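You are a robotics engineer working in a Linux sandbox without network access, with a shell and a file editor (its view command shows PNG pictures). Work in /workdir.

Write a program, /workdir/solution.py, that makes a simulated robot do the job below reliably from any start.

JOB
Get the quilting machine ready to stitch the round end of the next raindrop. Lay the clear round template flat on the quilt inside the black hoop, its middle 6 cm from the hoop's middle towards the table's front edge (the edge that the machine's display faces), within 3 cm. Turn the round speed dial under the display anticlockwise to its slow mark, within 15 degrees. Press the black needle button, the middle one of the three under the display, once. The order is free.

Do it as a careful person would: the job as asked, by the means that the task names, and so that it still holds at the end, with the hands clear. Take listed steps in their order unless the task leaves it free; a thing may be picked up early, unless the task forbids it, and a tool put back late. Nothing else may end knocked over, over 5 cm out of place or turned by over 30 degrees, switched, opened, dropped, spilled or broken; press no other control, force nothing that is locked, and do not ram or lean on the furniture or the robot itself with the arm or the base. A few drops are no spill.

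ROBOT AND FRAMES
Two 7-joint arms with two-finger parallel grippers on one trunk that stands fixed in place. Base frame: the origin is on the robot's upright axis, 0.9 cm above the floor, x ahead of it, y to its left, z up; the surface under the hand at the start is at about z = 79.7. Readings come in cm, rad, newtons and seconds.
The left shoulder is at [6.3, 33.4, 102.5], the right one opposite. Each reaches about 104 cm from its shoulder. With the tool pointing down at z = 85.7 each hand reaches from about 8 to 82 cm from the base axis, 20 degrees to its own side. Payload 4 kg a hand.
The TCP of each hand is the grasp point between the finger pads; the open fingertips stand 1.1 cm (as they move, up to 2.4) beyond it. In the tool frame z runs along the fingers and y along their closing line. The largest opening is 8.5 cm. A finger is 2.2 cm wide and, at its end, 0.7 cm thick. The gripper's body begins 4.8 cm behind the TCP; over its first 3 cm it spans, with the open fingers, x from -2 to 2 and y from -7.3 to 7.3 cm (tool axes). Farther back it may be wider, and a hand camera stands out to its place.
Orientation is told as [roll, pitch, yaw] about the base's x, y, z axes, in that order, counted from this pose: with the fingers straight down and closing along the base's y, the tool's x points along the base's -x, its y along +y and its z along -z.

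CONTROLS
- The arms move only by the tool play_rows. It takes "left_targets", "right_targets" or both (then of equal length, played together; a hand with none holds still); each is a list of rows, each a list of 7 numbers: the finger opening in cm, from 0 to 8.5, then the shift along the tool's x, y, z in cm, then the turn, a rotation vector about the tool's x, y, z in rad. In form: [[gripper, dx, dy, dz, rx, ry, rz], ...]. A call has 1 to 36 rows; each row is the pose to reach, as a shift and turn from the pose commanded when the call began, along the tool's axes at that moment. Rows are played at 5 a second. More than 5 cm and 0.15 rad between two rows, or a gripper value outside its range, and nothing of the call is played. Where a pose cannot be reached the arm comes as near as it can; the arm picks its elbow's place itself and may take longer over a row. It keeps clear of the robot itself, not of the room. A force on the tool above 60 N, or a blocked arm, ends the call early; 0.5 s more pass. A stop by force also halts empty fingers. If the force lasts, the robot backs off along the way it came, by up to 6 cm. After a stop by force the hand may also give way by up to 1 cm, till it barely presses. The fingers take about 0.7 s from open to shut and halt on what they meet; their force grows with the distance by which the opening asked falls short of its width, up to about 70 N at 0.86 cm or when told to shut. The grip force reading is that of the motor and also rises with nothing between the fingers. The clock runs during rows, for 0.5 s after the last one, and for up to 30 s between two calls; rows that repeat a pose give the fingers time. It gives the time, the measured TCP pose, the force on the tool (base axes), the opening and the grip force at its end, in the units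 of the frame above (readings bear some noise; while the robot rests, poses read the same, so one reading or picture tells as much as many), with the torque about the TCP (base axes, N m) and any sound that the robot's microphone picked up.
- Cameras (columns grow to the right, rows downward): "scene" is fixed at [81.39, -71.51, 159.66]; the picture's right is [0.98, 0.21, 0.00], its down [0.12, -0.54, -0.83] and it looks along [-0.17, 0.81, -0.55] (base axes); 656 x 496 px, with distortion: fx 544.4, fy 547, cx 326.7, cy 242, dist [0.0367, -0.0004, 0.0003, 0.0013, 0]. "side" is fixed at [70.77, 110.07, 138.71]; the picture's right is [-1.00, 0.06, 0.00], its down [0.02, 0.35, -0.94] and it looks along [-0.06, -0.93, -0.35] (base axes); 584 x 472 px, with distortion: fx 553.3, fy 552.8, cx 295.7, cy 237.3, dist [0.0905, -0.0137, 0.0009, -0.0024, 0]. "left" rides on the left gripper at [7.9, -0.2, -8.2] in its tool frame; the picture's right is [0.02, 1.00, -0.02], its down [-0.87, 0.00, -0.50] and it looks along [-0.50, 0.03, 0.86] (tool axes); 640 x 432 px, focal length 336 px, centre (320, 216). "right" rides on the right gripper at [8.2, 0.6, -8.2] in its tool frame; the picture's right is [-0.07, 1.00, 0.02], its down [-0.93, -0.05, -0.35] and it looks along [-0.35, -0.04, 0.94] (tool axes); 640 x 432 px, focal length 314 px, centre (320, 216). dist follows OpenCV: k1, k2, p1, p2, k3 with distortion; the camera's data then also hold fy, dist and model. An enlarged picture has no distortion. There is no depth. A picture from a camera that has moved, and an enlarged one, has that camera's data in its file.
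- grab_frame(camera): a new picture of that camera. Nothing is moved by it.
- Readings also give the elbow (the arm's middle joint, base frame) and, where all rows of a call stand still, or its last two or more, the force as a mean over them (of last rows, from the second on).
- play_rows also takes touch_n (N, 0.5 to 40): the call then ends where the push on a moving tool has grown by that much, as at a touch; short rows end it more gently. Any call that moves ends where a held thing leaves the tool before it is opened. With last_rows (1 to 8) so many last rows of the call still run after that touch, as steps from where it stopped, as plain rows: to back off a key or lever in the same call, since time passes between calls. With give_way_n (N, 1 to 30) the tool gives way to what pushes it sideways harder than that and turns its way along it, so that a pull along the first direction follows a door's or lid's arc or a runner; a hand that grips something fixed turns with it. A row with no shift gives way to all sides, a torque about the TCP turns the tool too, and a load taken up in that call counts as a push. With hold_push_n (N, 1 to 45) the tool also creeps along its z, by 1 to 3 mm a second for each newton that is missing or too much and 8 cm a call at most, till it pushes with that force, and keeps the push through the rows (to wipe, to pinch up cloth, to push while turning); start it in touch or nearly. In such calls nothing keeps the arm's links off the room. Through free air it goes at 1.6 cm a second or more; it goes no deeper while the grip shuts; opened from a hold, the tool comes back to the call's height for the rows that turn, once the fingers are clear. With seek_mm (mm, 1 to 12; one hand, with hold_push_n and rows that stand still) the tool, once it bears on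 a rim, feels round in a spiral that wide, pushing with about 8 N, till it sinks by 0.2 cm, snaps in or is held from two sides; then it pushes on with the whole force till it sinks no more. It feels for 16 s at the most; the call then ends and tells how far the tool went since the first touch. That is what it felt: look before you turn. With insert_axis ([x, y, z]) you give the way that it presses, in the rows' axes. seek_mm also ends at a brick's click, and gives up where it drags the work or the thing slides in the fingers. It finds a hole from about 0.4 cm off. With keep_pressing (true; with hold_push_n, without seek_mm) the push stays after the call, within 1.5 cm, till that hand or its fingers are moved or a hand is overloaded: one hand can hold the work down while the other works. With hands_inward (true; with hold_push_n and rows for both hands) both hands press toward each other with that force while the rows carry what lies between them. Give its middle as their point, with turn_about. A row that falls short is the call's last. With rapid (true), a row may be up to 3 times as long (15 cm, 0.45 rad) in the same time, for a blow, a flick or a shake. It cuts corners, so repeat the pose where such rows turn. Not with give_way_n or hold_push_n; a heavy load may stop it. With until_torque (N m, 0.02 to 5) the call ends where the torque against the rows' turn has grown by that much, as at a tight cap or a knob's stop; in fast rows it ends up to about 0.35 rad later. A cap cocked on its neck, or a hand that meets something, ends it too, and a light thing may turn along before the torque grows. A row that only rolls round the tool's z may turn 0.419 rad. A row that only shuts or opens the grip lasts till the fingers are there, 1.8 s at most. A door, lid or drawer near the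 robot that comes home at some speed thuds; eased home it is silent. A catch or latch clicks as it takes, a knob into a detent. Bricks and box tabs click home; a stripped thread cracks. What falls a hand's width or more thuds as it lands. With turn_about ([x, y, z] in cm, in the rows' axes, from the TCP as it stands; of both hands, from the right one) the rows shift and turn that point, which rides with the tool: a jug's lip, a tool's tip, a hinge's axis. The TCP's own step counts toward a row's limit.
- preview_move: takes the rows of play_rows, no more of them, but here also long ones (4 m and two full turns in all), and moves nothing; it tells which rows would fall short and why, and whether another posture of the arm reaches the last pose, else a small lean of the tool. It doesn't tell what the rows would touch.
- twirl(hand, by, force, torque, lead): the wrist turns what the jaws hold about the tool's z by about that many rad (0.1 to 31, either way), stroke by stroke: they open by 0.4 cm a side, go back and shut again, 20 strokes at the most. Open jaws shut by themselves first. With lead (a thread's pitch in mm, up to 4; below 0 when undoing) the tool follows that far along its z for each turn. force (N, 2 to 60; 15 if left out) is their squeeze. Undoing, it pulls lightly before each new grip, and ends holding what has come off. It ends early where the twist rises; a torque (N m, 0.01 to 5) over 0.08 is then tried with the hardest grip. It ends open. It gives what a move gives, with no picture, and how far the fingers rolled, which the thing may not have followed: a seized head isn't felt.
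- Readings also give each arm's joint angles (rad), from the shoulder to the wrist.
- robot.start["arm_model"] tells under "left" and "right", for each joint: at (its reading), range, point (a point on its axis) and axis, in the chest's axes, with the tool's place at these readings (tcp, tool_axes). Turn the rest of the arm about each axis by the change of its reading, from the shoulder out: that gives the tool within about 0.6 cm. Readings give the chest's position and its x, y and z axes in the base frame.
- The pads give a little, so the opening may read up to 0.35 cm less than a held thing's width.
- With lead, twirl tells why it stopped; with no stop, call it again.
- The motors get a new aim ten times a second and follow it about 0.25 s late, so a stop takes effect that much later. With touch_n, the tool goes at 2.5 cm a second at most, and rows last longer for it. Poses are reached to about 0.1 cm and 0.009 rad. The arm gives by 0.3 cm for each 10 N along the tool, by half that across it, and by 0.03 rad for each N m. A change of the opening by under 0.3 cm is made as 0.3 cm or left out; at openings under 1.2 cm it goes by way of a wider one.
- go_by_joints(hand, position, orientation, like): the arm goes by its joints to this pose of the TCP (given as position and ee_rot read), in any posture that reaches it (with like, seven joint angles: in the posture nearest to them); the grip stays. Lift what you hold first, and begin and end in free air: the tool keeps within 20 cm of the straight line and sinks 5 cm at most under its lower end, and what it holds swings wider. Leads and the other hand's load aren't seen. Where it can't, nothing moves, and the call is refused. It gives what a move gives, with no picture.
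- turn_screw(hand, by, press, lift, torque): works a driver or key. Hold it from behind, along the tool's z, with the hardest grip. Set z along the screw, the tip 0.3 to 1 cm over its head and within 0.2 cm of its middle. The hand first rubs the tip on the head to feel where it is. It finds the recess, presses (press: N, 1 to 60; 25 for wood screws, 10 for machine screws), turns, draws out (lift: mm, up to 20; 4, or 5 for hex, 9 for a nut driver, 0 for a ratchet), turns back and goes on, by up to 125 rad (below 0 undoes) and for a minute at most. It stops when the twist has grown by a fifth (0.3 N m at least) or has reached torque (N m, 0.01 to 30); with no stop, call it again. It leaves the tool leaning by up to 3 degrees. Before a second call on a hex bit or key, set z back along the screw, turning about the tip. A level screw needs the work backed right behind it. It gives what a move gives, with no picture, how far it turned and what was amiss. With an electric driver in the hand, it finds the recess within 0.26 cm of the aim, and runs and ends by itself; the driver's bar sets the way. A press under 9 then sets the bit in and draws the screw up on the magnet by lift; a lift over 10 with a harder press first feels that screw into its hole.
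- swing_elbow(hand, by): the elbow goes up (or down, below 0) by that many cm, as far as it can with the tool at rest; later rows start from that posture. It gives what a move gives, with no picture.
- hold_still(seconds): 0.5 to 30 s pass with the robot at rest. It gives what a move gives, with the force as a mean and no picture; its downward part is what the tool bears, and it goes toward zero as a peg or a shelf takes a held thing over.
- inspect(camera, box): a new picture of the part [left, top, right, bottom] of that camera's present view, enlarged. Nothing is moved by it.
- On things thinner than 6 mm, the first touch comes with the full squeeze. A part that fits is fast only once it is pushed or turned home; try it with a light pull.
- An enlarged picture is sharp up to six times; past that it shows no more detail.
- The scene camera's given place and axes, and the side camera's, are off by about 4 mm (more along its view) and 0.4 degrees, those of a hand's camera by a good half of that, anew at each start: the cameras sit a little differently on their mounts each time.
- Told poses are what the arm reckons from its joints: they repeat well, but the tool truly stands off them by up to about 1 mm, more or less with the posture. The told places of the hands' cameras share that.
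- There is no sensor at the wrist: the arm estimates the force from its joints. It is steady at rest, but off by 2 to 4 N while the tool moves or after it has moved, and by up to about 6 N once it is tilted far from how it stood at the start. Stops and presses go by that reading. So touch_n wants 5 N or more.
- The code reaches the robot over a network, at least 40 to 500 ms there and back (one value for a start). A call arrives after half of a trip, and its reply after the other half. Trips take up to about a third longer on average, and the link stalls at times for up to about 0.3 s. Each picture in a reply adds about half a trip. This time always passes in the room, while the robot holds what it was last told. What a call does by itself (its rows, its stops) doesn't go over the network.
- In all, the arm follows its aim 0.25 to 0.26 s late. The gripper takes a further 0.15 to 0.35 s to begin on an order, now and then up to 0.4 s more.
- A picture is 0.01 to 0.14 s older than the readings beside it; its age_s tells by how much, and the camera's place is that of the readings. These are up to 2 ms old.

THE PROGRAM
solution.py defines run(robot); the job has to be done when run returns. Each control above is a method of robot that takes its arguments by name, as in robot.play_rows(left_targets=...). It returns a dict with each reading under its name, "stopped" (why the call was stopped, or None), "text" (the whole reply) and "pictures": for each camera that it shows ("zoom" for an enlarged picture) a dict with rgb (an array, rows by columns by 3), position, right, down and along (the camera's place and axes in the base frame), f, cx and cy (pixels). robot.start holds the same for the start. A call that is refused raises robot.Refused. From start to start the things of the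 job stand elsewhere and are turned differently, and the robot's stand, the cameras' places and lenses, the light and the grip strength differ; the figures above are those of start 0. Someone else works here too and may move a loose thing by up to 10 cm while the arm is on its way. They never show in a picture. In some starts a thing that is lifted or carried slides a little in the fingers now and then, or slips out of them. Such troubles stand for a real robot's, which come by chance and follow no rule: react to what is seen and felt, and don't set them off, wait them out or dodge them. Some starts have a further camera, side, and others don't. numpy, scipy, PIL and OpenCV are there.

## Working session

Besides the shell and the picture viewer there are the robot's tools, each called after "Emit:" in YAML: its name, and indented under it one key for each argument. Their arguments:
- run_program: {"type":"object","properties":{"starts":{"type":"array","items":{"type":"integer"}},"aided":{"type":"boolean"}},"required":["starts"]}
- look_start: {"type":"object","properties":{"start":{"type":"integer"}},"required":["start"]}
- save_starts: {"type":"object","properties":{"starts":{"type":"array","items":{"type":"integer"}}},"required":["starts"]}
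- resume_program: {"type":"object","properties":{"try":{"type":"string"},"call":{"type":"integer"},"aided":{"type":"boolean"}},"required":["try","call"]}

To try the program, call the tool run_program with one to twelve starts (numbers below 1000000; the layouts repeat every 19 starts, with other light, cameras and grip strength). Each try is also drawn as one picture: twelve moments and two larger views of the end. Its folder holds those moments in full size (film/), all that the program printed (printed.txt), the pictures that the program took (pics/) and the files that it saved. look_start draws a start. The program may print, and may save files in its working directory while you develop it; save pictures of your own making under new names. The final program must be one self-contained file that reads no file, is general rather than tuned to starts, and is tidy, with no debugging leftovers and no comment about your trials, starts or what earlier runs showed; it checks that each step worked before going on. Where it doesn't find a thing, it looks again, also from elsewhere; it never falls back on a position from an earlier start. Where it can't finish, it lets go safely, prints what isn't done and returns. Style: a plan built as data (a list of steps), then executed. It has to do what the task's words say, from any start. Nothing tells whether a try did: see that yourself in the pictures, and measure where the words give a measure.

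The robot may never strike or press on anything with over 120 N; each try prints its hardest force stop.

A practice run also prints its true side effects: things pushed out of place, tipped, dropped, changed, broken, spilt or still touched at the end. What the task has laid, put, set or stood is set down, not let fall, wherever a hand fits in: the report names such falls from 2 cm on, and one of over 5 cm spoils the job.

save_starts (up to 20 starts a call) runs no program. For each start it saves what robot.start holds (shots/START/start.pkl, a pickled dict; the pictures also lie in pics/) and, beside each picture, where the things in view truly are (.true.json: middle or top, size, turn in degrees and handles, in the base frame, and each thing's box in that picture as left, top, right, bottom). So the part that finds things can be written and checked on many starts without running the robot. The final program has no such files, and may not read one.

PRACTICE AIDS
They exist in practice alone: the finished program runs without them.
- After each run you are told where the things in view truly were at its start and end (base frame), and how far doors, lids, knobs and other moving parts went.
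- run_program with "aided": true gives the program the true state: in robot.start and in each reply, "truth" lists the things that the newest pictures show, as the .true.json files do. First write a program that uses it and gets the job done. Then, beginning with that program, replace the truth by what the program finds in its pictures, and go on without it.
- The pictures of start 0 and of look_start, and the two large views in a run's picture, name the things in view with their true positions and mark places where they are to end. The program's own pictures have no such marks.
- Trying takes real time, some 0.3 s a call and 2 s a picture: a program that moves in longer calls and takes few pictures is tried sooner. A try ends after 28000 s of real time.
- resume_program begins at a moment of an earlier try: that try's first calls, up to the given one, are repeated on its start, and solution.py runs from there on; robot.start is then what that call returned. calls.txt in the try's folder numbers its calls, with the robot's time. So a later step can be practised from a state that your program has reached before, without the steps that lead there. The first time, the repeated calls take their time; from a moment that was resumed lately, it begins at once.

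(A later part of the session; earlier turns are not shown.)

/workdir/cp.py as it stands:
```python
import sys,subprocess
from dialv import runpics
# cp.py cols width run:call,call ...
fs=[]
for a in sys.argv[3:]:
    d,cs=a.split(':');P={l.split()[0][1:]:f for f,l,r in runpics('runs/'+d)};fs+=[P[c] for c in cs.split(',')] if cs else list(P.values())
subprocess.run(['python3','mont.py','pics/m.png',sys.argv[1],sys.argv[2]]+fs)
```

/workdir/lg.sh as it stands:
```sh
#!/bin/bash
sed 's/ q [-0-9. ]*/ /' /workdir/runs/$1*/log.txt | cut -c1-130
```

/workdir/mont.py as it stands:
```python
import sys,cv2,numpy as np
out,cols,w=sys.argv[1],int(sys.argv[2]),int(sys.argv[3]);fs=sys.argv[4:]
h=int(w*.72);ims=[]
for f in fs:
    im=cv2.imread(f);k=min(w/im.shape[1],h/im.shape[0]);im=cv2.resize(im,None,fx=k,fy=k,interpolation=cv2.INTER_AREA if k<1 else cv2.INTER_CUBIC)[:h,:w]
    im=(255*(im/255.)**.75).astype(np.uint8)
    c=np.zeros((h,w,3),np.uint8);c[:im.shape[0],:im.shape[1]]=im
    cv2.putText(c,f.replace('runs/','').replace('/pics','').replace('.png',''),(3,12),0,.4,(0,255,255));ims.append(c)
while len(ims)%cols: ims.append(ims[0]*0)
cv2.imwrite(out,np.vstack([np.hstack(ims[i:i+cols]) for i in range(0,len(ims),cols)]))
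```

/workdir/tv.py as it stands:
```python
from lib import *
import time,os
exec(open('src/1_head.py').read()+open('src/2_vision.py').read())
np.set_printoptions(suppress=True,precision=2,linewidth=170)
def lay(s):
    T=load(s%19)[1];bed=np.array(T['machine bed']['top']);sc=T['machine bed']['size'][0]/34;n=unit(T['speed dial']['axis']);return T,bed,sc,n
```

Emit:
run_program:
  starts: [69,65,75,76,77,78,79,80,81,82]
  aided: true

```text
start 69: the program ran to its end; ended at 211 s after 97 calls; force stops 0; side effects: none; picture: runs/025_start69/film.png
truly, at the start (base frame, cm): round quilting template middle [38.1, 3.9, 69.7], turned 112.0 degrees; machine bed top [83.0, 10.6, 69.4], turned -86.0 degrees; speed dial middle [76.4, 10.2, 90.1], turned to 70.0 degrees (shut 0.0, open 140.0); needle up and down button middle [77.0, 10.2, 95.1], slid to -0.0 (shut 0.0, open 0.2); start and stop button middle [76.8, 13.4, 95.1], slid to -0.0 (shut 0.0, open 0.2); machine lamp button middle [77.2, 7.1, 95.1], slid to -0.0 (shut 0.0, open 0.2)
truly, at the end (base frame, cm): round quilting template middle [76.1, 9.2, 70.0], turned 91.0 degrees; machine bed top [83.0, 10.6, 69.4], turned -86.0 degrees; speed dial middle [76.4, 10.2, 90.1], turned to 0.6 degrees (shut 0.0, open 140.0); needle up and down button middle [77.0, 10.2, 95.1], slid to -0.0 (shut 0.0, open 0.2); start and stop button middle [76.8, 13.4, 95.1], slid to -0.0 (shut 0.0, open 0.2); machine lamp button middle [77.2, 7.1, 95.1], slid to -0.0 (shut 0.0, open 0.2); machine power switch middle [84.6, 14.1, 93.8], turned to 7.0 degrees (shut -7.0, open 7.0); foot lifter lever middle [88.1, 14.7, 88.3], turned to -0.0 degrees (shut 0.0, open 50.0); thread tension dial middle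 [84.6, 7.1, 91.1], turned to 70.0 degrees (shut 0.0, open 140.0); needle bar middle [83.1, 10.6, 76.4], slid to 2.94 (shut 0.0, open 3.0); quilting foot middle [82.8, 11.6, 73.4], slid to -0.0 (shut 0.0, open 0.8); quilting hoop middle [81.2, 10.0, 71.4], turned -86.0 degrees; practice quilt square middle [71.0, -47.5, 69.7], its own corners [[59.6, -38.7, 69.7], [62.1, -58.8, 69.7], [82.3, -56.2, 69.7], [79.7, -36.2, 69.7]], 100% lying open; purple clip jaw middle [71.9, 61.4, 70.4], turned to -0.0 degrees (shut 0.0, open 29.0); binding clip middle [71.8, 61.4, 69.8], turned -115.0 degrees
truly, parts that move: speed dial turns from 0 (shut) to 140 (open) degrees: 70 at the start, 0.6 to 70 on the way, 0.6 at the end; needle up and down button slides from 0 (shut) to 2 (open) mm: -0 at the start, -0 to -0 on the way, -0 at the end; start and stop button slides from 0 (shut) to 2 (open) mm: -0 at the start, -0 to -0 on the way, -0 at the end; machine lamp button slides from 0 (shut) to 2 (open) mm: -0 at the start, -0 to -0 on the way, -0 at the end; machine power switch turns from -7 (shut) to 7 (open) degrees: 7 at the start, 7 to 7 on the way, 7 at the end; thread tension dial turns from 0 (shut) to 140 (open) degrees: 70 at the start, 70 to 70 on the way, 70 at the end; foot lifter lever turns from 0 (shut) to 50 (open) degrees: -0 at the start, -0 to -0 on the way, -0 at the end; handwheel turns from 0 (shut) to 360 (open) degrees: 0 at the start, 0 to 179.1 on the way, 179.1 at the end

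start 65: the program ran to its end; ended at 281 s after 149 calls; force stops 0; side effects: none; picture: runs/025_start65/film.png
truly, at the start (base frame, cm): round quilting template middle [44.9, 6.1, 79.8], turned 105.0 degrees; machine bed top [89.3, 16.8, 79.6], turned -87.0 degrees; speed dial middle [81.8, 16.4, 102.8], turned to 70.0 degrees (shut 0.0, open 140.0); needle up and down button middle [82.6, 16.4, 108.5], slid to -0.0 (shut 0.0, open 0.2)
truly, at the end (base frame, cm): round quilting template middle [81.1, 16.0, 80.2], turned 71.0 degrees; machine bed top [89.3, 16.8, 79.6], turned -87.0 degrees; speed dial middle [81.8, 16.4, 102.8], turned to 0.9 degrees (shut 0.0, open 140.0); needle up and down button middle [82.6, 16.4, 108.5], slid to -0.0 (shut 0.0, open 0.2); start and stop button middle [82.4, 20.0, 108.5], slid to -0.0 (shut 0.0, open 0.2); machine lamp button middle [82.8, 12.9, 108.5], slid to -0.0 (shut 0.0, open 0.2); thread tension dial middle [91.1, 12.9, 103.9], turned to 70.0 degrees (shut 0.0, open 140.0); needle bar middle [89.4, 16.9, 87.5], slid to 3.3 (shut 0.0, open 3.3); quilting foot middle [89.1, 18.0, 84.1], slid to -0.0 (shut 0.0, open 0.9); quilting hoop middle [87.4, 16.2, 81.8], turned -87.0 degrees
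truly, parts that move: speed dial turns from 0 (shut) to 140 (open) degrees: 70 at the start, 0.8 to 70 on the way, 0.9 at the end; needle up and down button slides from 0 (shut) to 2 (open) mm: -0 at the start, -0 to -0 on the way, -0 at the end; machine lamp button slides from 0 (shut) to 2 (open) mm: -0 at the start, -0 to -0 on the way, -0 at the end; start and stop button slides from 0 (shut) to 2 (open) mm: -0 at the start, -0 to -0 on the way, -0 at the end; thread tension dial turns from 0 (shut) to 140 (open) degrees: 70 at the start, 70 to 70 on the way, 70 at the end; needle bar slides from 0 (shut) to 33 (open) mm: -0 at the start, -0 to 33 on the way, 33 at the end; quilting foot slides from 0 (shut) to 9 (open) mm: -0 at the start, -0 to -0 on the way, -0 at the end; handwheel turns from 0 (shut) to 360 (open) degrees: 0 at the start, 0 to 179.2 on the way, 179.2 at the end
While trying to lay the template in the hoop: the left hand did not arrive: stopped in row 8 (left hand): the held thing left the tool; the commanded pose is now the measured one

start 75: the program ran to its end; ended at 198 s after 103 calls; force stops 0; side effects: none; picture: runs/025_start75/film.png
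truly, at the start (base frame, cm): round quilting template middle [53.3, 11.1, 70.3], turned -118.0 degrees; machine bed top [91.5, 16.8, 70.0], turned -87.0 degrees; speed dial middle [84.9, 16.5, 90.7], turned to 70.0 degrees (shut 0.0, open 140.0); needle up and down button middle [85.6, 16.5, 95.8], slid to -0.0 (shut 0.0, open 0.2)
truly, at the end (base frame, cm): round quilting template middle [85.1, 15.6, 70.7], turned -139.0 degrees; machine bed top [91.5, 16.8, 70.0], turned -87.0 degrees; speed dial middle [84.9, 16.5, 90.7], turned to 0.7 degrees (shut 0.0, open 140.0); needle up and down button middle [85.6, 16.5, 95.8], slid to -0.0 (shut 0.0, open 0.2); start and stop button middle [85.4, 19.6, 95.8], slid to -0.0 (shut 0.0, open 0.2); machine lamp button middle [85.7, 13.4, 95.8], slid to -0.0 (shut 0.0, open 0.2); machine power switch middle [93.2, 20.2, 94.5], turned to 7.0 degrees (shut -7.0, open 7.0); thread tension dial middle [93.1, 13.3, 91.7], turned to 70.0 degrees (shut 0.0, open 140.0); foot lifter lever middle [96.8, 20.8, 89.0], turned to -0.0 degrees (shut 0.0, open 50.0); quilting foot middle [91.4, 17.8, 74.1], slid to -0.0 (shut 0.0, open 0.8); needle bar middle [91.6, 16.8, 74.1], slid to -0.0 (shut 0.0, open 3.0); quilting hoop middle [89.8, 16.2, 72.1], turned -87.0 degrees
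truly, parts that move: speed dial turns from 0 (shut) to 140 (open) degrees: 70 at the start, 0.7 to 70 on the way, 0.7 at the end; needle up and down button slides from 0 (shut) to 2 (open) mm: -0 at the start, -0 to -0 on the way, -0 at the end; machine lamp button slides from 0 (shut) to 2 (open) mm: -0 at the start, -0 to -0 on the way, -0 at the end; start and stop button slides from 0 (shut) to 2 (open) mm: -0 at the start, -0 to -0 on the way, -0 at the end; thread tension dial turns from 0 (shut) to 140 (open) degrees: 70 at the start, 70 to 70 on the way, 70 at the end; machine power switch turns from -7 (shut) to 7 (open) degrees: 7 at the start, 7 to 7 on the way, 7 at the end; foot lifter lever turns from 0 (shut) to 50 (open) degrees: -0 at the start, -0 to -0 on the way, -0 at the end; needle bar slides from 0 (shut) to 30 (open) mm: -0 at the start, -0 to 29.4 on the way, -0 at the end

start 76: the program ran to its end; ended at 87 s after 28 calls; force stops 0; side effects: none; picture: runs/025_start76/film.png
truly, at the start (base frame, cm): round quilting template middle [41.6, 7.5, 80.0], turned 164.0 degrees; machine bed top [93.6, 18.1, 79.7], turned -88.0 degrees; speed dial middle [86.0, 17.7, 103.4], turned to 70.0 degrees (shut 0.0, open 140.0); needle up and down button middle [86.7, 17.8, 109.2], slid to -0.0 (shut 0.0, open 0.2)
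truly, at the end (base frame, cm): round quilting template middle [41.6, 7.5, 80.0], turned 164.0 degrees; machine bed top [93.6, 18.1, 79.7], turned -88.0 degrees; speed dial middle [86.0, 17.7, 103.4], turned to 70.0 degrees (shut 0.0, open 140.0); needle up and down button middle [86.7, 17.8, 109.2], slid to -0.0 (shut 0.0, open 0.2); start and stop button middle [86.6, 21.4, 109.2], slid to -0.0 (shut 0.0, open 0.2); machine lamp button middle [86.9, 14.2, 109.2], slid to -0.0 (shut 0.0, open 0.2); thread tension dial middle [95.3, 14.0, 104.6], turned to 70.0 degrees (shut 0.0, open 140.0)
truly, parts that move: speed dial turns from 0 (shut) to 140 (open) degrees: 70 at the start, 70 to 70 on the way, 70 at the end; needle up and down button slides from 0 (shut) to 2 (open) mm: -0 at the start, -0 to -0 on the way, -0 at the end; start and stop button slides from 0 (shut) to 2 (open) mm: -0 at the start, -0 to -0 on the way, -0 at the end; machine lamp button slides from 0 (shut) to 2 (open) mm: -0 at the start, -0 to -0 on the way, -0 at the end; thread tension dial turns from 0 (shut) to 140 (open) degrees: 70 at the start, 70 to 70 on the way, 70 at the end
While trying to find the table's front edge: the table's edge was not felt where it was seen
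While trying to find the table's front edge: the table's edge was not felt where it was seen
While trying to find the table's front edge: the table's edge was not felt where it was seen
Not done: find the table's front edge
Not done: find the machine's panel
Not done: press the needle button once
Not done: turn the speed dial to slow
Not done: find the hoop
Not done: lay the template in the hoop
Not done: get the template flat on its place

start 77: the program ran to its end; ended at 87 s after 28 calls; force stops 0; side effects: none; picture: runs/025_start77/film.png
truly, at the start (base frame, cm): round quilting template middle [44.9, -5.9, 73.7], turned 142.0 degrees; machine bed top [93.2, 16.0, 73.4], turned -84.0 degrees; speed dial middle [86.3, 15.2, 95.2], turned to 70.0 degrees (shut 0.0, open 140.0); needle up and down button middle [86.9, 15.3, 100.5], slid to -0.0 (shut 0.0, open 0.2)
truly, at the end (base frame, cm): round quilting template middle [44.9, -5.9, 73.7], turned 142.0 degrees; machine bed top [93.2, 16.0, 73.4], turned -84.0 degrees; speed dial middle [86.3, 15.2, 95.2], turned to 70.0 degrees (shut 0.0, open 140.0); needle up and down button middle [86.9, 15.3, 100.5], slid to -0.0 (shut 0.0, open 0.2); start and stop button middle [86.6, 18.6, 100.5], slid to -0.0 (shut 0.0, open 0.2); machine lamp button middle [87.3, 12.0, 100.5], slid to -0.0 (shut 0.0, open 0.2); machine power switch middle [94.7, 19.7, 99.1], turned to 7.0 degrees (shut -7.0, open 7.0); thread tension dial middle [95.1, 12.4, 96.2], turned to 70.0 degrees (shut 0.0, open 140.0); foot lifter lever middle [98.4, 20.5, 93.3], turned to -0.0 degrees (shut 0.0, open 50.0)
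truly, parts that move: speed dial turns from 0 (shut) to 140 (open) degrees: 70 at the start, 70 to 70 on the way, 70 at the end; needle up and down button slides from 0 (shut) to 2 (open) mm: -0 at the start, -0 to -0 on the way, -0 at the end; start and stop button slides from 0 (shut) to 2 (open) mm: -0 at the start, -0 to -0 on the way, -0 at the end; machine lamp button slides from 0 (shut) to 2 (open) mm: -0 at the start, -0 to -0 on the way, -0 at the end; machine power switch turns from -7 (shut) to 7 (open) degrees: 7 at the start, 7 to 7 on the way, 7 at the end; thread tension dial turns from 0 (shut) to 140 (open) degrees: 70 at the start, 70 to 70 on the way, 70 at the end; foot lifter lever turns from 0 (shut) to 50 (open) degrees: -0 at the start, -0 to -0 on the way, -0 at the end
While trying to find the table's front edge: the table's edge was not felt where it was seen
While trying to find the table's front edge: the table's edge was not felt where it was seen
While trying to find the table's front edge: the table's edge was not felt where it was seen
Not done: find the table's front edge
Not done: find the machine's panel
Not done: press the needle button once
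Not done: turn the speed dial to slow
Not done: find the hoop
Not done: lay the template in the hoop
Not done: get the template flat on its place

start 78: the program ran to its end; ended at 193 s after 97 calls; force stops 0; side effects: none; picture: runs/025_start78/film.png
truly, at the start (base frame, cm): round quilting template middle [49.0, 4.7, 70.8], turned -8.0 degrees; machine bed top [85.0, 12.3, 70.5], turned -88.0 degrees; speed dial middle [78.3, 12.1, 91.5], turned to 70.0 degrees (shut 0.0, open 140.0); needle up and down button middle [79.0, 12.1, 96.7], slid to -0.0 (shut 0.0, open 0.2); start and stop button middle [78.9, 15.3, 96.7], slid to -0.0 (shut 0.0, open 0.2)
truly, at the end (base frame, cm): round quilting template middle [77.8, 11.8, 71.2], turned -30.0 degrees; machine bed top [85.0, 12.3, 70.5], turned -88.0 degrees; speed dial middle [78.3, 12.1, 91.5], turned to 0.6 degrees (shut 0.0, open 140.0); needle up and down button middle [79.0, 12.1, 96.7], slid to -0.0 (shut 0.0, open 0.2); start and stop button middle [78.9, 15.3, 96.7], slid to -0.0 (shut 0.0, open 0.2); machine lamp button middle [79.1, 8.9, 96.7], slid to -0.0 (shut 0.0, open 0.2); machine power switch middle [86.8, 15.8, 95.3], turned to 7.0 degrees (shut -7.0, open 7.0); thread tension dial middle [86.6, 8.7, 92.5], turned to 70.0 degrees (shut 0.0, open 140.0); foot lifter lever middle [90.4, 16.3, 89.7], turned to -0.0 degrees (shut 0.0, open 50.0); purple clip jaw middle [66.7, 58.3, 71.6], turned to -0.0 degrees (shut 0.0, open 29.0); binding clip middle [66.7, 58.3, 70.9], turned -90.0 degrees; needle bar middle [85.1, 12.3, 77.7], slid to 2.98 (shut 0.0, open 3.0); quilting foot middle [84.9, 13.3, 74.6], slid to -0.0 (shut 0.0, open 0.8); practice quilt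 square middle [71.3, -46.3, 70.8], its own corners [[59.9, -37.0, 70.8], [61.9, -57.5, 70.8], [82.4, -55.5, 70.9], [80.4, -35.0, 70.8]], 100% lying open; quilting hoop middle [83.2, 11.8, 72.6], turned -88.0 degrees
truly, parts that move: speed dial turns from 0 (shut) to 140 (open) degrees: 70 at the start, 0.6 to 70 on the way, 0.6 at the end; needle up and down button slides from 0 (shut) to 2 (open) mm: -0 at the start, -0 to -0 on the way, -0 at the end; start and stop button slides from 0 (shut) to 2 (open) mm: -0 at the start, -0 to -0 on the way, -0 at the end; machine lamp button slides from 0 (shut) to 2 (open) mm: -0 at the start, -0 to -0 on the way, -0 at the end; thread tension dial turns from 0 (shut) to 140 (open) degrees: 70 at the start, 70 to 70 on the way, 70 at the end; machine power switch turns from -7 (shut) to 7 (open) degrees: 7 at the start, 7 to 7 on the way, 7 at the end; foot lifter lever turns from 0 (shut) to 50 (open) degrees: -0 at the start, -0 to -0 on the way, -0 at the end; handwheel turns from 0 (shut) to 360 (open) degrees: 0 at the start, 0 to 179.1 on the way, 179.1 at the end

start 79: the program ran to its end; ended at 198 s after 104 calls; force stops 0; side effects: none; picture: runs/025_start79/film.png
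truly, at the start (base frame, cm): round quilting template middle [46.6, -0.9, 73.4], turned 147.0 degrees; machine bed top [92.0, 7.9, 73.1], turned -90.0 degrees; speed dial middle [85.0, 7.9, 94.9], turned to 70.0 degrees (shut 0.0, open 140.0); needle up and down button middle [85.7, 7.9, 100.2], slid to -0.0 (shut 0.0, open 0.2)
truly, at the end (base frame, cm): round quilting template middle [84.3, 7.3, 73.8], turned 133.0 degrees; machine bed top [92.0, 7.9, 73.1], turned -90.0 degrees; speed dial middle [85.0, 7.9, 94.9], turned to 1.0 degrees (shut 0.0, open 140.0); needle up and down button middle [85.7, 7.9, 100.2], slid to -0.0 (shut 0.0, open 0.2); start and stop button middle [85.7, 11.2, 100.2], slid to -0.0 (shut 0.0, open 0.2); machine lamp button middle [85.7, 4.6, 100.2], slid to -0.0 (shut 0.0, open 0.2); machine power switch middle [93.9, 11.4, 98.8], turned to 7.0 degrees (shut -7.0, open 7.0)
truly, parts that move: speed dial turns from 0 (shut) to 140 (open) degrees: 70 at the start, 0 to 70.1 on the way, 1 at the end; needle up and down button slides from 0 (shut) to 2 (open) mm: -0 at the start, -0 to -0 on the way, -0 at the end; start and stop button slides from 0 (shut) to 2 (open) mm: -0 at the start, -0 to -0 on the way, -0 at the end; machine lamp button slides from 0 (shut) to 2 (open) mm: -0 at the start, -0 to -0 on the way, -0 at the end; machine power switch turns from -7 (shut) to 7 (open) degrees: 7 at the start, 7 to 7 on the way, 7 at the end; thread tension dial turns from 0 (shut) to 140 (open) degrees: 70 at the start, 70 to 70 on the way, 70 at the end; foot lifter lever turns from 0 (shut) to 50 (open) degrees: -0 at the start, -0 to -0 on the way, -0 at the end; quilting foot slides from 0 (shut) to 9 (open) mm: -0 at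 the start, -0 to -0 on the way, -0 at the end

start 80: the program ran to its end; ended at 212 s after 102 calls; force stops 0; side effects: none; picture: runs/025_start80/film.png
truly, at the start (base frame, cm): round quilting template middle [33.6, 7.9, 79.7], turned 107.0 degrees; machine bed top [85.6, 17.3, 79.4], turned -86.0 degrees; speed dial middle [78.2, 16.7, 102.8], turned to 70.0 degrees (shut 0.0, open 140.0); needle up and down button middle [78.9, 16.8, 108.6], slid to -0.0 (shut 0.0, open 0.2)
truly, at the end (base frame, cm): round quilting template middle [77.2, 16.8, 80.1], turned 85.0 degrees; machine bed top [85.6, 17.3, 79.4], turned -86.0 degrees; speed dial middle [78.2, 16.7, 102.8], turned to 0.4 degrees (shut 0.0, open 140.0); needle up and down button middle [78.9, 16.8, 108.6], slid to -0.0 (shut 0.0, open 0.2); start and stop button middle [78.6, 20.3, 108.6], slid to -0.0 (shut 0.0, open 0.2); machine lamp button middle [79.2, 13.3, 108.6], slid to -0.0 (shut 0.0, open 0.2); machine power switch middle [87.4, 21.3, 107.1], turned to 7.0 degrees (shut -7.0, open 7.0); thread tension dial middle [87.5, 13.4, 104.0], turned to 70.0 degrees (shut 0.0, open 140.0); foot lifter lever middle [91.4, 22.0, 100.8], turned to -0.0 degrees (shut 0.0, open 50.0); needle bar middle [85.7, 17.4, 87.4], slid to 3.33 (shut 0.0, open 3.3); quilting foot middle [85.5, 18.5, 84.0], slid to -0.0 (shut 0.0, open 0.9); quilting hoop middle [83.7, 16.6, 81.7], turned -85.0 degrees; practice quilt square middle [73.0, -48.7, 79.7], its own corners [[59.9, -38.9, 79.7], [63.1, -61.6, 79.7], [85.9, -58.4, 79.8], [82.7, -35.7, 79.7]], 100% lying open
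truly, parts that move: speed dial turns from 0 (shut) to 140 (open) degrees: 70 at the start, 0.4 to 70.1 on the way, 0.4 at the end; needle up and down button slides from 0 (shut) to 2 (open) mm: -0 at the start, -0 to -0 on the way, -0 at the end; machine lamp button slides from 0 (shut) to 2 (open) mm: -0 at the start, -0 to -0 on the way, -0 at the end; start and stop button slides from 0 (shut) to 2 (open) mm: -0 at the start, -0 to -0 on the way, -0 at the end; thread tension dial turns from 0 (shut) to 140 (open) degrees: 70 at the start, 70 to 70 on the way, 70 at the end; machine power switch turns from -7 (shut) to 7 (open) degrees: 7 at the start, 7 to 7 on the way, 7 at the end; foot lifter lever turns from 0 (shut) to 50 (open) degrees: -0 at the start, -0 to -0 on the way, -0 at the end; needle bar slides from 0 (shut) to 33 (open) mm: -0 at the start, -0 to 33.3 on the way, 33.3 at the end

start 81: the program ran to its end; ended at 216 s after 103 calls; force stops 0; side effects: none; picture: runs/025_start81/film.png
truly, at the start (base frame, cm): round quilting template middle [48.1, 3.7, 80.8], turned -101.0 degrees; machine bed top [95.2, 5.2, 80.5], turned -95.0 degrees; speed dial middle [87.7, 5.8, 104.0], turned to 70.0 degrees (shut 0.0, open 140.0); needle up and down button middle [88.4, 5.8, 109.8], slid to -0.0 (shut 0.0, open 0.2)
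truly, at the end (base frame, cm): round quilting template middle [87.9, 5.3, 81.2], turned -121.0 degrees; machine bed top [95.2, 5.2, 80.5], turned -95.0 degrees; speed dial middle [87.7, 5.8, 104.0], turned to 0.2 degrees (shut 0.0, open 140.0); needle up and down button middle [88.4, 5.8, 109.8], slid to -0.0 (shut 0.0, open 0.2); start and stop button middle [88.7, 9.3, 109.8], slid to -0.0 (shut 0.0, open 0.2); machine lamp button middle [88.1, 2.2, 109.8], slid to -0.0 (shut 0.0, open 0.2)
truly, parts that move: speed dial turns from 0 (shut) to 140 (open) degrees: 70 at the start, 0.2 to 70 on the way, 0.2 at the end; needle up and down button slides from 0 (shut) to 2 (open) mm: -0 at the start, -0 to -0 on the way, -0 at the end; machine lamp button slides from 0 (shut) to 2 (open) mm: -0 at the start, -0 to -0 on the way, -0 at the end; start and stop button slides from 0 (shut) to 2 (open) mm: -0 at the start, -0 to -0 on the way, -0 at the end; thread tension dial turns from 0 (shut) to 140 (open) degrees: 70 at the start, 70 to 70 on the way, 70 at the end; machine power switch turns from -7 (shut) to 7 (open) degrees: 7 at the start, 7 to 7 on the way, 7 at the end; foot lifter lever turns from 0 (shut) to 50 (open) degrees: -0 at the start, -0 to -0 on the way, -0 at the end; quilting foot slides from 0 (shut) to 9 (open) mm: -0 at the start, -0 to -0 on the way, -0 at the end

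start 82: the program ran to its end; ended at 272 s after 141 calls; force stops 0; side effects: none; picture: runs/025_start82/film.png
truly, at the start (base frame, cm): round quilting template middle [38.4, 4.6, 73.5], turned -178.0 degrees; machine bed top [86.1, 7.9, 73.2], turned -90.0 degrees; speed dial middle [79.2, 7.8, 94.8], turned to 70.0 degrees (shut 0.0, open 140.0); needle up and down button middle [79.8, 7.8, 100.1], slid to -0.0 (shut 0.0, open 0.2); machine lamp button middle [79.9, 4.6, 100.1], slid to -0.0 (shut 0.0, open 0.2); start and stop button middle [79.8, 11.1, 100.1], slid to -0.0 (shut 0.0, open 0.2)
truly, at the end (base frame, cm): round quilting template middle [78.9, 6.9, 73.9], turned 156.0 degrees; machine bed top [86.1, 7.9, 73.2], turned -90.0 degrees; speed dial middle [79.2, 7.8, 94.8], turned to 0.0 degrees (shut 0.0, open 140.0); needle up and down button middle [79.8, 7.8, 100.1], slid to -0.0 (shut 0.0, open 0.2); start and stop button middle [79.8, 11.1, 100.1], slid to -0.0 (shut 0.0, open 0.2); machine lamp button middle [79.9, 4.6, 100.1], slid to -0.0 (shut 0.0, open 0.2); machine power switch middle [88.0, 11.4, 98.8], turned to 7.0 degrees (shut -7.0, open 7.0); foot lifter lever middle [91.7, 11.8, 93.0], turned to -0.0 degrees (shut 0.0, open 50.0); purple clip jaw middle [74.0, 58.4, 74.3], turned to -0.0 degrees (shut 0.0, open 29.0); thread tension dial middle [87.5, 4.1, 95.9], turned to 70.0 degrees (shut 0.0, open 140.0); binding clip middle [74.0, 58.4, 73.6], turned -172.0 degrees; needle bar middle [86.2, 7.9, 80.6], slid to 3.07 (shut 0.0, open 3.1); practice quilt square middle [70.1, -52.1, 73.5], its own corners [[58.7, -42.1, 73.6], [60.1, -63.3, 73.6], [81.3, -61.8, 73.6], [79.8, -40.7, 73.6]],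 100% lying open; quilting foot middle [86.0, 8.9, 77.4], slid to -0.0 (shut 0.0, open 0.9); quilting hoop middle [84.1, 7.4, 75.3], turned -90.0 degrees
truly, parts that move: speed dial turns from 0 (shut) to 140 (open) degrees: 70 at the start, -0 to 70 on the way, 0 at the end; needle up and down button slides from 0 (shut) to 2 (open) mm: -0 at the start, -0 to -0 on the way, -0 at the end; machine lamp button slides from 0 (shut) to 2 (open) mm: -0 at the start, -0 to -0 on the way, -0 at the end; start and stop button slides from 0 (shut) to 2 (open) mm: -0 at the start, -0 to -0 on the way, -0 at the end; machine power switch turns from -7 (shut) to 7 (open) degrees: 7 at the start, 7 to 7 on the way, 7 at the end; thread tension dial turns from 0 (shut) to 140 (open) degrees: 70 at the start, 70 to 70 on the way, 70 at the end; foot lifter lever turns from 0 (shut) to 50 (open) degrees: -0 at the start, -0 to -0 on the way, -0 at the end; quilting foot slides from 0 (shut) to 9 (open) mm: -0 at the start, -0 to -0 on the way, -0 at the end
While trying to lay the template in the hoop: the left hand did not arrive: stopped in row 10 (left hand): the held thing left the tool; the commanded pose is now the measured one
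```

```bash
cd /workdir && ./lg.sh 025_start76 | head -22; echo; ./lg.sh 025_start77 | head -12; echo; ./lg.sh 025_start75 | sed -n 1,45p; grep -h -A3 "^#6 " runs/025*/log.txt | grep -E "^#(7|8) " | sed 's/ q [-0-9. ]*/ /' | cut -c1-100
```

```text
#1 pl r 1.6 p 31.8 -11.1 113.2 f -0 -1 -1 w 8.52 
#2 pic right [41.6, 7.5, 80.0] 0
#3 pl r 3.8 p 45.8 -11.1 107.0 f 1 1 -0 w 8.52 
#4 pic right [41.6, 7.5, 80.0] 0
    > see_table ([22.0, -12.1, 79.6] [1.0, 0.01, 0.0])
#5 go r 15.5 p 26.0 -8.9 94.7 f 3 0 -2 w 8.52 
#6 pl r 17.1 p 18.9 -9.0 83.9 f -0 -1 1 w 0.0 
#7 pl r 19.3 p 18.9 -9.0 80.4 f 1 -1 0 w 0.0 
#8 pl r 22.6 p 22.9 -8.9 80.3 f 0 0 0 w 0.0 
#9 pl r 26.2 p 42.1 -30.1 104.5 f 1 -2 -1 w 8.48 
#10 go l 34.3 p 55.2 30.8 105.6 f 2 -1 3 w 8.52 
#11 pl r 41.3 p 31.8 -17.1 113.1 f 1 0 -1 w 8.48 
#12 pic right [41.6, 7.5, 80.0] 0
#13 pl r 43.5 p 45.7 -17.1 107.0 f 2 -1 -2 w 8.48 
#14 pic right [41.6, 7.5, 80.0] 0
    > see_table ([22.0, -18.0, 79.4] [1.0, 0.0, 0.0])
#15 go r 50.4 p 26.0 -9.0 94.5 f 2 1 -1 w 8.48 
#16 pl r 52.1 p 18.9 -9.0 83.8 f 1 -2 0 w 0.0 
#17 pl r 54.3 p 18.9 -9.0 80.1 f 1 -1 -2 w 0.0 
#18 pl r 57.6 p 22.9 -9.0 80.2 f 1 1 -1 w 0.0 
#19 pl r 61.0 p 42.0 -29.9 104.5 f 2 -1 -0 w 8.52 
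#20 pl r 67.3 p 31.7 -6.1 113.1 f 3 0 0 w 8.52 

#1 pl r 2.1 p 30.7 -11.4 113.0 f 0 0 -1 w 8.53 
#2 pic right [44.9, -5.9, 73.7] 0
#3 pl r 4.7 p 44.5 -11.3 107.0 f 1 -1 -1 w 8.53 
#4 pic right [44.9, -5.9, 73.7] 0
    > see_table ([19.0, -12.0, 73.4] [1.0, 0.0, 0.0])
#5 go r 16.8 p 23.0 -9.0 88.5 f 1 -0 -1 w 8.53 
#6 pl r 18.6 p 15.8 -9.1 77.7 f 2 2 -4 w 0.0 
#7 pl r 20.0 p 15.8 -9.0 76.8 f 0 0 1 w 0.0 right hand out of reach, approached as far as the arm can: row 3 (row 3: the arm would
#8 pl r 23.5 p 19.9 -8.9 76.8 f 0 -1 -0 w 0.0 
#9 pl r 27.3 p 42.0 -30.1 98.3 f -1 1 -1 w 8.53 
#10 go l 34.2 p 55.3 30.8 99.4 f 1 1 -2 w 8.53 
#11 pl r 40.6 p 30.6 -17.3 112.9 f -1 -0 -1 w 8.53 

#1 pl r 1.8 p 30.5 -12.0 112.4 f 1 0 -0 w 8.51 
#2 pic right [53.3, 11.1, 70.3] 0
#3 pl r 3.9 p 44.3 -12.0 106.5 f -0 2 1 w 8.51 
#4 pic right [53.3, 11.1, 70.3] 0
    > see_table ([40.39, -11.79, 70.2] [1.0, 0.05, 0.0])
#5 go r 14.0 p 44.3 -8.8 85.3 f -0 2 -0 w 8.51 
#6 pl r 15.6 p 37.1 -9.1 74.5 f 1 0 0 w 0.0 
#7 pl r 17.7 p 37.2 -9.1 70.9 f -0 3 -1 w 0.0 
#8 pl r 20.2 p 39.0 -9.1 70.9 f 0 1 -1 w 0.0 stopped in row 9 (right hand): touch; 
#9 pl r 23.4 p 41.8 -30.1 95.2 f 2 2 -1 w 8.47 
#10 go l 33.5 p 58.4 8.5 103.0 f -4 2 -0 w 8.51 
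#11 pic left [53.3, 11.1, 70.3] 0
#12 pl l 36.3 p 76.7 16.5 93.6 f -3 2 0 w 8.51 
#13 pic left [53.3, 11.1, 70.3] 0
#14 pl l 40.3 p 76.6 16.4 93.6 f -3 3 -0 w 8.51 
#15 pic left [53.3, 11.1, 70.3] 0
#16 pl l 42.9 p 76.7 16.0 90.6 f -4 3 -1 w 8.51 
#17 pic left [53.3, 11.1, 70.3] 0
    > triangulate ([[85.5, 19.6, 95.81], [85.83, 13.31, 95.8]] [-0.03, -0.12, -0.01] 0.02)
#18 pl l 44.7 p 78.1 19.5 91.7 f -3 3 -1 w 0.0 
#19 pl l 46.3 p 81.6 19.7 91.7 f -4 2 -1 w 0.0 
#20 pl l 48.6 p 83.3 19.8 91.7 f -5 3 -2 w 0.0 stopped in row 8 (left hand): touch; 
#21 pl l 49.8 p 78.1 19.6 91.8 f -3 2 -1 w 0.0 
#22 pl l 51.1 p 73.5 15.5 91.8 f -3 3 -1 w 8.51 
#23 pic left [53.3, 11.1, 70.3] 0
#24 pl l 53.0 p 78.5 16.1 95.9 f -3 2 -1 w 0.0 
#25 pl l 54.6 p 81.7 16.3 95.8 f -4 3 0 w 0.0 
#26 pl l 57.5 p 81.6 16.2 96.0 f -2 3 -0 w 0.0 
#27 pl l 58.5 p 78.5 16.1 95.8 f -4 4 -0 w 0.0 
#28 pl l 59.9 p 73.4 15.5 91.8 f -4 2 -0 w 8.51 
#29 pic left [53.3, 11.1, 70.3] 0
#30 pl l 61.8 p 78.5 16.1 95.8 f -4 2 -0 w 0.0 
#31 pl l 63.3 p 81.6 16.3 95.8 f -4 3 -1 w 0.0 
#32 pl l 66.7 p 81.6 16.3 95.9 f -3 3 -0 w 0.0 heard: click
#33 pl l 67.7 p 78.5 16.1 95.8 f -3 1 -0 w 0.0 
#34 pl l 69.1 p 73.5 15.4 91.8 f -4 3 0 w 8.47 
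#35 pic left [53.3, 11.1, 70.3] 0
    > see_dial ([85.84, 16.47, 90.76] 0.00 70.00)
#36 pl l 71.0 p 80.3 16.2 90.8 f -4 3 -0 w 5.4 
#37 pl l 73.4 p 82.8 16.3 90.8 f -4 3 0 w 5.4 
#38 pl l 75.6 p 82.9 16.3 90.8 f -1 2 0 w 2.85 
#39 pl l 79.0 p 82.9 16.4 90.8 f -3 4 -0 w 2.81 
#40 pl l 81.6 p 82.9 16.4 90.8 f -3 2 -1 w 5.4 heard: click
#41 pl l 82.9 p 77.9 16.1 90.8 f -2 3 -0 w 5.4 
#42 pl l 84.7 p 73.5 15.4 91.8 f -4 2 1 w 8.47 
#7 pl r 18.6 p 28.3 -9.1 80.4 f -3 -2 3 w 0.0 
#8 pl r 21.4 p 30.5 -9.0 80.4 f -2 -1 2 w 0.0 stopped in row 11 (right hand): touch; 
#7 pl r 20.3 p 28.6 -9.2 70.2 f -0 0 2 w 0.0 
#8 pl r 23.0 p 30.4 -9.1 70.2 f -2 1 1 w 0.0 stopped in row 9 (right hand): touch; 
#7 pl r 17.7 p 37.2 -9.1 70.9 f -0 3 -1 w 0.0 
#8 pl r 20.2 p 39.0 -9.1 70.9 f 0 1 -1 w 0.0 stopped in row 9 (right hand): touch; 
#7 pl r 19.3 p 18.9 -9.0 80.4 f 1 -1 0 w 0.0 
#8 pl r 22.6 p 22.9 -8.9 80.3 f 0 0 0 w 0.0 
#7 pl r 20.0 p 15.8 -9.0 76.8 f 0 0 1 w 0.0 right hand out of reach, approached as far as the arm ca
#8 pl r 23.5 p 19.9 -8.9 76.8 f 0 -1 -0 w 0.0 
#7 pl r 18.8 p 29.4 -9.0 71.3 f 1 0 1 w 0.0 
#8 pl r 21.5 p 31.3 -9.0 71.3 f 1 -0 1 w 0.0 stopped in row 10 (right hand): touch; 
#7 pl r 18.6 p 33.9 -9.0 73.9 f 0 -1 2 w 0.0 
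#8 pl r 20.9 p 35.6 -9.0 73.9 f -1 1 0 w 0.0 stopped in row 8 (right hand): touch; 
#7 pl r 19.7 p 25.1 -9.1 80.2 f -1 2 1 w 0.0 
#8 pl r 22.1 p 26.8 -9.0 80.2 f -4 0 0 w 0.0 stopped in row 9 (right hand): touch; 
#7 pl r 20.5 p 30.9 -8.7 81.1 f -1 -0 1 w 0.0 
#8 pl r 23.1 p 32.7 -8.8 81.2 f -2 -1 0 w 0.0 stopped in row 9 (right hand): touch; 
#7 pl r 18.3 p 28.4 -9.0 73.9 f -1 1 0 w 0.0 
#8 pl r 20.7 p 30.2 -9.0 73.9 f -1 0 0 w 0.0 stopped in row 9 (right hand): touch; 
```

```bash
cd /workdir && python3 cp.py 3 520 025_start76:2,4 025_start77:2,4 025_start75:17,23; cat runs/025_start75/calls.txt | sed -n 24,34p | cut -c1-200
```

```text
24 53.0 s play_rows
25 54.6 s play_rows
26 57.5 s play_rows
27 58.5 s play_rows
28 59.9 s play_rows
29 60.0 s inspect
30 61.8 s play_rows
31 63.3 s play_rows
32 66.7 s play_rows
33 67.7 s play_rows
34 69.1 s play_rows
```

View /workdir/pics/m.png

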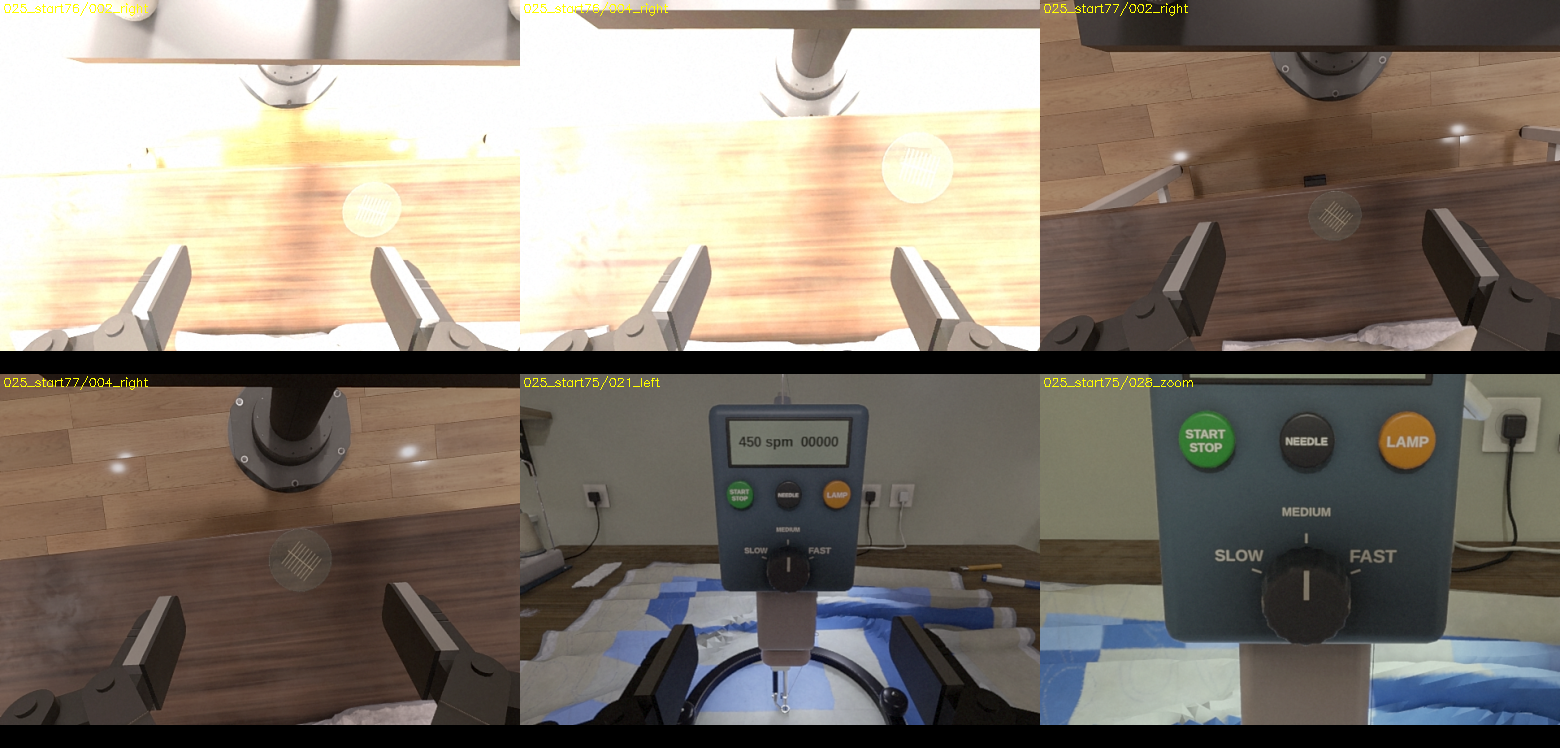

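```bash
cd /workdir && cat dialv.py | head -40; cat lib.py | head -40; ls shots | tr '\n' ' '; ls runs | tr '\n' ' '; ls runs/025_start76/pics | head -20; python3 - <<'E'
import glob,numpy as np
from PIL import Image
out=[]
for d in sorted(glob.glob('shots/*/'))+sorted(glob.glob('runs/009*/')+glob.glob('runs/010*/')+glob.glob('runs/025*/')):
    row=[]
    for c in ('left','right','scene'):
        fs=sorted(glob.glob(d+'pics/*_%s.png'%c))
        if fs:
            a=np.asarray(Image.open(fs[0]).convert('RGB'));row.append('%3d/%2d%%'%(a.mean(),100*(a.max(2)>252).mean()))
    out.append(d.split('/')[1][-7:]+':'+' '.join(row))
print(' | '.join(out))
E
```

```text
exec(open('tv.py').read())
import glob,re,sys,json
def runpics(d):
    """pictures of a run in call order, with the log lines that follow each"""
    fs=[f for f in sorted(glob.glob(d+'/pics/*.png')) if '/000_' not in f]
    L=open(d+'/log.txt').read().split('\n');idx=[i for i,l in enumerate(L) if ' pic ' in l]
    out=[]
    for f,i in zip(fs,idx):
        j=i+1
        while j<len(L) and L[j].startswith('    >'): j+=1
        out.append((f,L[i],L[i+1:j]))
    return out
def nums(l): return [float(x) for x in re.findall(r'-?\d+\.\d+',l)]
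def dialpics(d):
    txt=open(d+'/log.txt').read().split('\n')
    tr=nums([l for l in txt if 'triangulate' in l][-1]);b=np.array(tr[:6]).reshape(2,3);off=np.array(tr[6:9])
    n=unit(nums([l for l in txt if 'see_table (' in l][-1])[3:6])
    for f,l,r in runpics(d):
        if r and 'see_dial' in r[0]:
            p=pic(f);p['position']=p['position']+axes(n,UP)@off
            panel=Panel(b.mean(0),n,length(b[0]-b[1]))
            bb=see_buttons(p,panel.button,n,8)
            yield f,p,panel._replace(button=bb.mean(0))
if __name__=='__main__':
    ims=[]
    for d in sys.argv[1:]:
        for f,p,panel in list(dialpics(d))[:5]:
            D=see_dial(p,panel);print(f,D and D[1:])
            g=grid(D.pivot,np.cross(panel.inward,UP)*panel.span,-UP*panel.span,.5,.5,1/300)
            im=np.ascontiguousarray(sample(p,g)[0].clip(0,255).astype(np.uint8)[...,::-1])
            for r in (1.12,1.3): cv2.circle(im,(150,150),int(r*DIAL_RADIUS*300),(0,0,255),1)
            ims.append(im)
    while len(ims)%4: ims.append(ims[0]*0)
    cv2.imwrite('pics/m.png',np.vstack([np.hstack(ims[i:i+4]) for i in range(0,len(ims),4)]))
import pickle,json,glob,numpy as np,cv2
def load(s):
    st=pickle.load(open(f'/workdir/shots/{s}/start.pkl','rb'))
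    T={}
    for f in glob.glob(f'/workdir/shots/{s}/pics/*.true.json'):
        for t in json.load(open(f))['things']: T[t['name']]=t
    return st,T
def proj(p,X):
    d=np.asarray(X,float)-p['position']
    z=d@p['along'];x=d@p['right']/z;y=d@p['down']/z
    if p.get('dist') is not None:
        k1,k2,p1,p2,k3=p['dist'];r=x*x+y*y;g=1+r*(k1+r*(k2+r*k3))
        x,y=x*g+2*p1*x*y+p2*(r+2*x*x),y*g+p1*(r+2*y*y)+2*p2*x*y
    return np.stack([p['cx']+p['f']*x,p['cy']+p.get('fy',p['f'])*y],-1)
def ortho(p,o,u,v,nu,nv):
    j,i=np.meshgrid(np.arange(nu),np.arange(nv))
    X=np.asarray(o)+j[...,None]*np.asarray(u)+i[...,None]*np.asarray(v)
    m=proj(p,X).astype(np.float32)
    return cv2.remap(p['rgb'],m[...,0],m[...,1],cv2.INTER_CUBIC)
def pic(f):
    p={k:(np.array(v) if isinstance(v,list) else v) for k,v in json.load(open(f.replace('.png','')+'.json')).items()}
    p['rgb']=cv2.imread(f.replace('.png','')+'.png')[...,::-1].copy();return p
def ray(p,u,v):
    x,y=(u-p['cx'])/p['f'],(v-p['cy'])/p.get('fy',p['f'])
    d=p['along']+x*p['right']+y*p['down'];return d/np.linalg.norm(d)
def tri(*obs):
    A=np.zeros((3,3));b=np.zeros(3)
    for p,u,v in obs:
        d=ray(p,u,v);M=np.eye(3)-np.outer(d,d);A+=M;b+=M@p['position']
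    return np.linalg.solve(A,b)
def gam(im,g=.6): return (255*(im/255.)**g).astype(np.uint8)
0 1 10 11 12 13 14 15 16 17 18 2 3 4 5 6 7 8 9 002_start0 003_start0 004_start0 005_start12 006_start20 006_start23 006_start24 006_start26 006_start29 006_start32 006_start33 006_start35 007_start23 008_start12 009_start39 009_start40 009_start45 009_start52 009_start54 009_start56 010_start57 010_start60 010_start62 010_start63 010_start65 010_start66 010_start67 010_start68 010_start69 010_start70 010_start72 010_start74 011_start65 012_start63 013_start63 014_start63 015_start63 016_start63 017_start63 018_start63 019_start63 020_start63 021_start63 022_start63 023_start63 024_start63 025_start65 025_start69 025_start75 025_start76 025_start77 025_start78 025_start79 025_start80 025_start81 025_start82 000_left.json
000_left.png
000_right.json
000_right.png
000_scene.json
000_scene.png
000_side.json
000_side.png
002_right.json
002_right.png
004_right.json
004_right.png
016_right.json
016_right.png
018_right.json
018_right.png
028_right.json
028_right.png
030_right.json
030_right.png
0: 64/ 0%  60/ 0%  70/ 0% | 1: 59/ 0%  58/ 0%  63/ 0% | 10: 59/ 0%  58/ 0%  75/ 0% | 11: 71/ 0%  88/ 1%  66/ 0% | 12: 60/ 0%  73/ 0%  75/ 0% | 13: 58/ 0%  70/ 0%  72/ 0% | 14: 62/ 0%  73/ 0%  78/ 0% | 15: 71/ 0%  76/ 0%  82/ 0% | 16: 70/ 0%  74/ 0%  71/ 0% | 17: 72/ 0%  68/ 0%  73/ 0% | 18: 70/ 0%  86/ 0%  77/ 0% | 2: 69/ 0%  77/ 0%  79/ 0% | 3: 68/ 0%  78/ 0%  70/ 0% | 4: 78/ 1%  80/ 0%  95/ 3% | 5: 70/ 0%  68/ 0%  75/ 0% | 6: 68/ 0%  65/ 0%  67/ 0% | 7: 67/ 0%  61/ 0%  62/ 0% | 8: 76/ 0%  74/ 0%  70/ 0% | 9: 78/ 0%  76/ 0%  88/ 2% | start39: 75/ 0%  64/ 0%  72/ 0% | start40: 65/ 0%  66/ 0%  75/ 0% | start45: 68/ 0%  58/ 0%  68/ 0% | start52: 64/ 0%  80/ 0%  82/ 0% | start54: 68/ 0%  73/ 0%  75/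 0% | start56: 84/ 0% 101/ 0%  97/ 0% | start57: 62/ 0%  52/ 0%  58/ 0% | start60: 83/ 0%  79/ 0%  85/ 1% | start62: 56/ 0%  56/ 0%  74/ 1% | start63: 72/ 0%  62/ 0%  67/ 0% | start65: 60/ 0%  55/ 0%  71/ 0% | start66: 64/ 0%  65/ 0%  71/ 0% | start67:100/ 1%  81/ 0%  85/ 0% | start68: 72/ 0%  83/ 0%  83/ 0% | start69: 62/ 0%  62/ 0%  65/ 0% | start70: 78/ 0%  72/ 0%  69/ 0% | start72: 63/ 0%  65/ 0%  67/ 0% | start74: 72/ 0%  59/ 0%  75/ 1% | start65: 60/ 0%  55/ 0%  71/ 0% | start69: 62/ 0%  62/ 0%  65/ 0% | start75: 66/ 0%  60/ 0%  70/ 0% | start76: 59/ 0% 221/74%  73/ 0% | start77: 73/ 0%  58/ 0%  70/ 0% | start78: 62/ 0%  71/ 0%  82/ 1% | start79: 72/ 0%  80/ 1%  75/ 0% | start80: 64/ 0%  69/ 0%  64/ 0% | start81: 62/ 0%  59/ 0%  64/ 0% | start82: 64/ 0%  64/ 0%  77/ 0%
```

Emit:
save_starts:
  starts: [200,201,202,203,204,205,206,207,208,209,210,211,212,213,214,215,216,217,218,219]

```text
shots/200: start.pkl, pics/000_scene.true.json, pics/000_right.true.json, pics/000_left.true.json, pics/000_side.true.json
shots/201: start.pkl, pics/000_scene.true.json, pics/000_right.true.json, pics/000_left.true.json, pics/000_side.true.json
shots/202: start.pkl, pics/000_scene.true.json, pics/000_right.true.json, pics/000_left.true.json, pics/000_side.true.json
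shots/203: start.pkl, pics/000_scene.true.json, pics/000_right.true.json, pics/000_left.true.json, pics/000_side.true.json
shots/204: start.pkl, pics/000_scene.true.json, pics/000_right.true.json, pics/000_left.true.json, pics/000_side.true.json
shots/205: start.pkl, pics/000_scene.true.json, pics/000_right.true.json, pics/000_left.true.json, pics/000_side.true.json
shots/206: start.pkl, pics/000_scene.true.json, pics/000_right.true.json, pics/000_left.true.json, pics/000_side.true.json
shots/207: start.pkl, pics/000_scene.true.json, pics/000_right.true.json, pics/000_left.true.json, pics/000_side.true.json
shots/208: start.pkl, pics/000_scene.true.json, pics/000_right.true.json, pics/000_left.true.json, pics/000_side.true.json
shots/209: start.pkl, pics/000_scene.true.json, pics/000_right.true.json, pics/000_left.true.json, pics/000_side.true.json
shots/210: start.pkl, pics/000_scene.true.json, pics/000_right.true.json, pics/000_left.true.json, pics/000_side.true.json
shots/211: start.pkl, pics/000_scene.true.json, pics/000_right.true.json, pics/000_left.true.json, pics/000_side.true.json
shots/212: start.pkl, pics/000_scene.true.json, pics/000_right.true.json, pics/000_left.true.json, pics/000_side.true.json
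shots/213: start.pkl, pics/000_scene.true.json, pics/000_right.true.json, pics/000_left.true.json, pics/000_side.true.json
shots/214: start.pkl, pics/000_scene.true.json, pics/000_right.true.json, pics/000_left.true.json, pics/000_side.true.json
shots/215: start.pkl, pics/000_scene.true.json, pics/000_right.true.json, pics/000_left.true.json, pics/000_side.true.json
shots/216: start.pkl, pics/000_scene.true.json, pics/000_right.true.json, pics/000_left.true.json, pics/000_side.true.json
shots/217: start.pkl, pics/000_scene.true.json, pics/000_right.true.json, pics/000_left.true.json, pics/000_side.true.json
shots/218: start.pkl, pics/000_scene.true.json, pics/000_right.true.json, pics/000_left.true.json, pics/000_side.true.json
shots/219: start.pkl, pics/000_scene.true.json, pics/000_right.true.json, pics/000_left.true.json, pics/000_side.true.json
```

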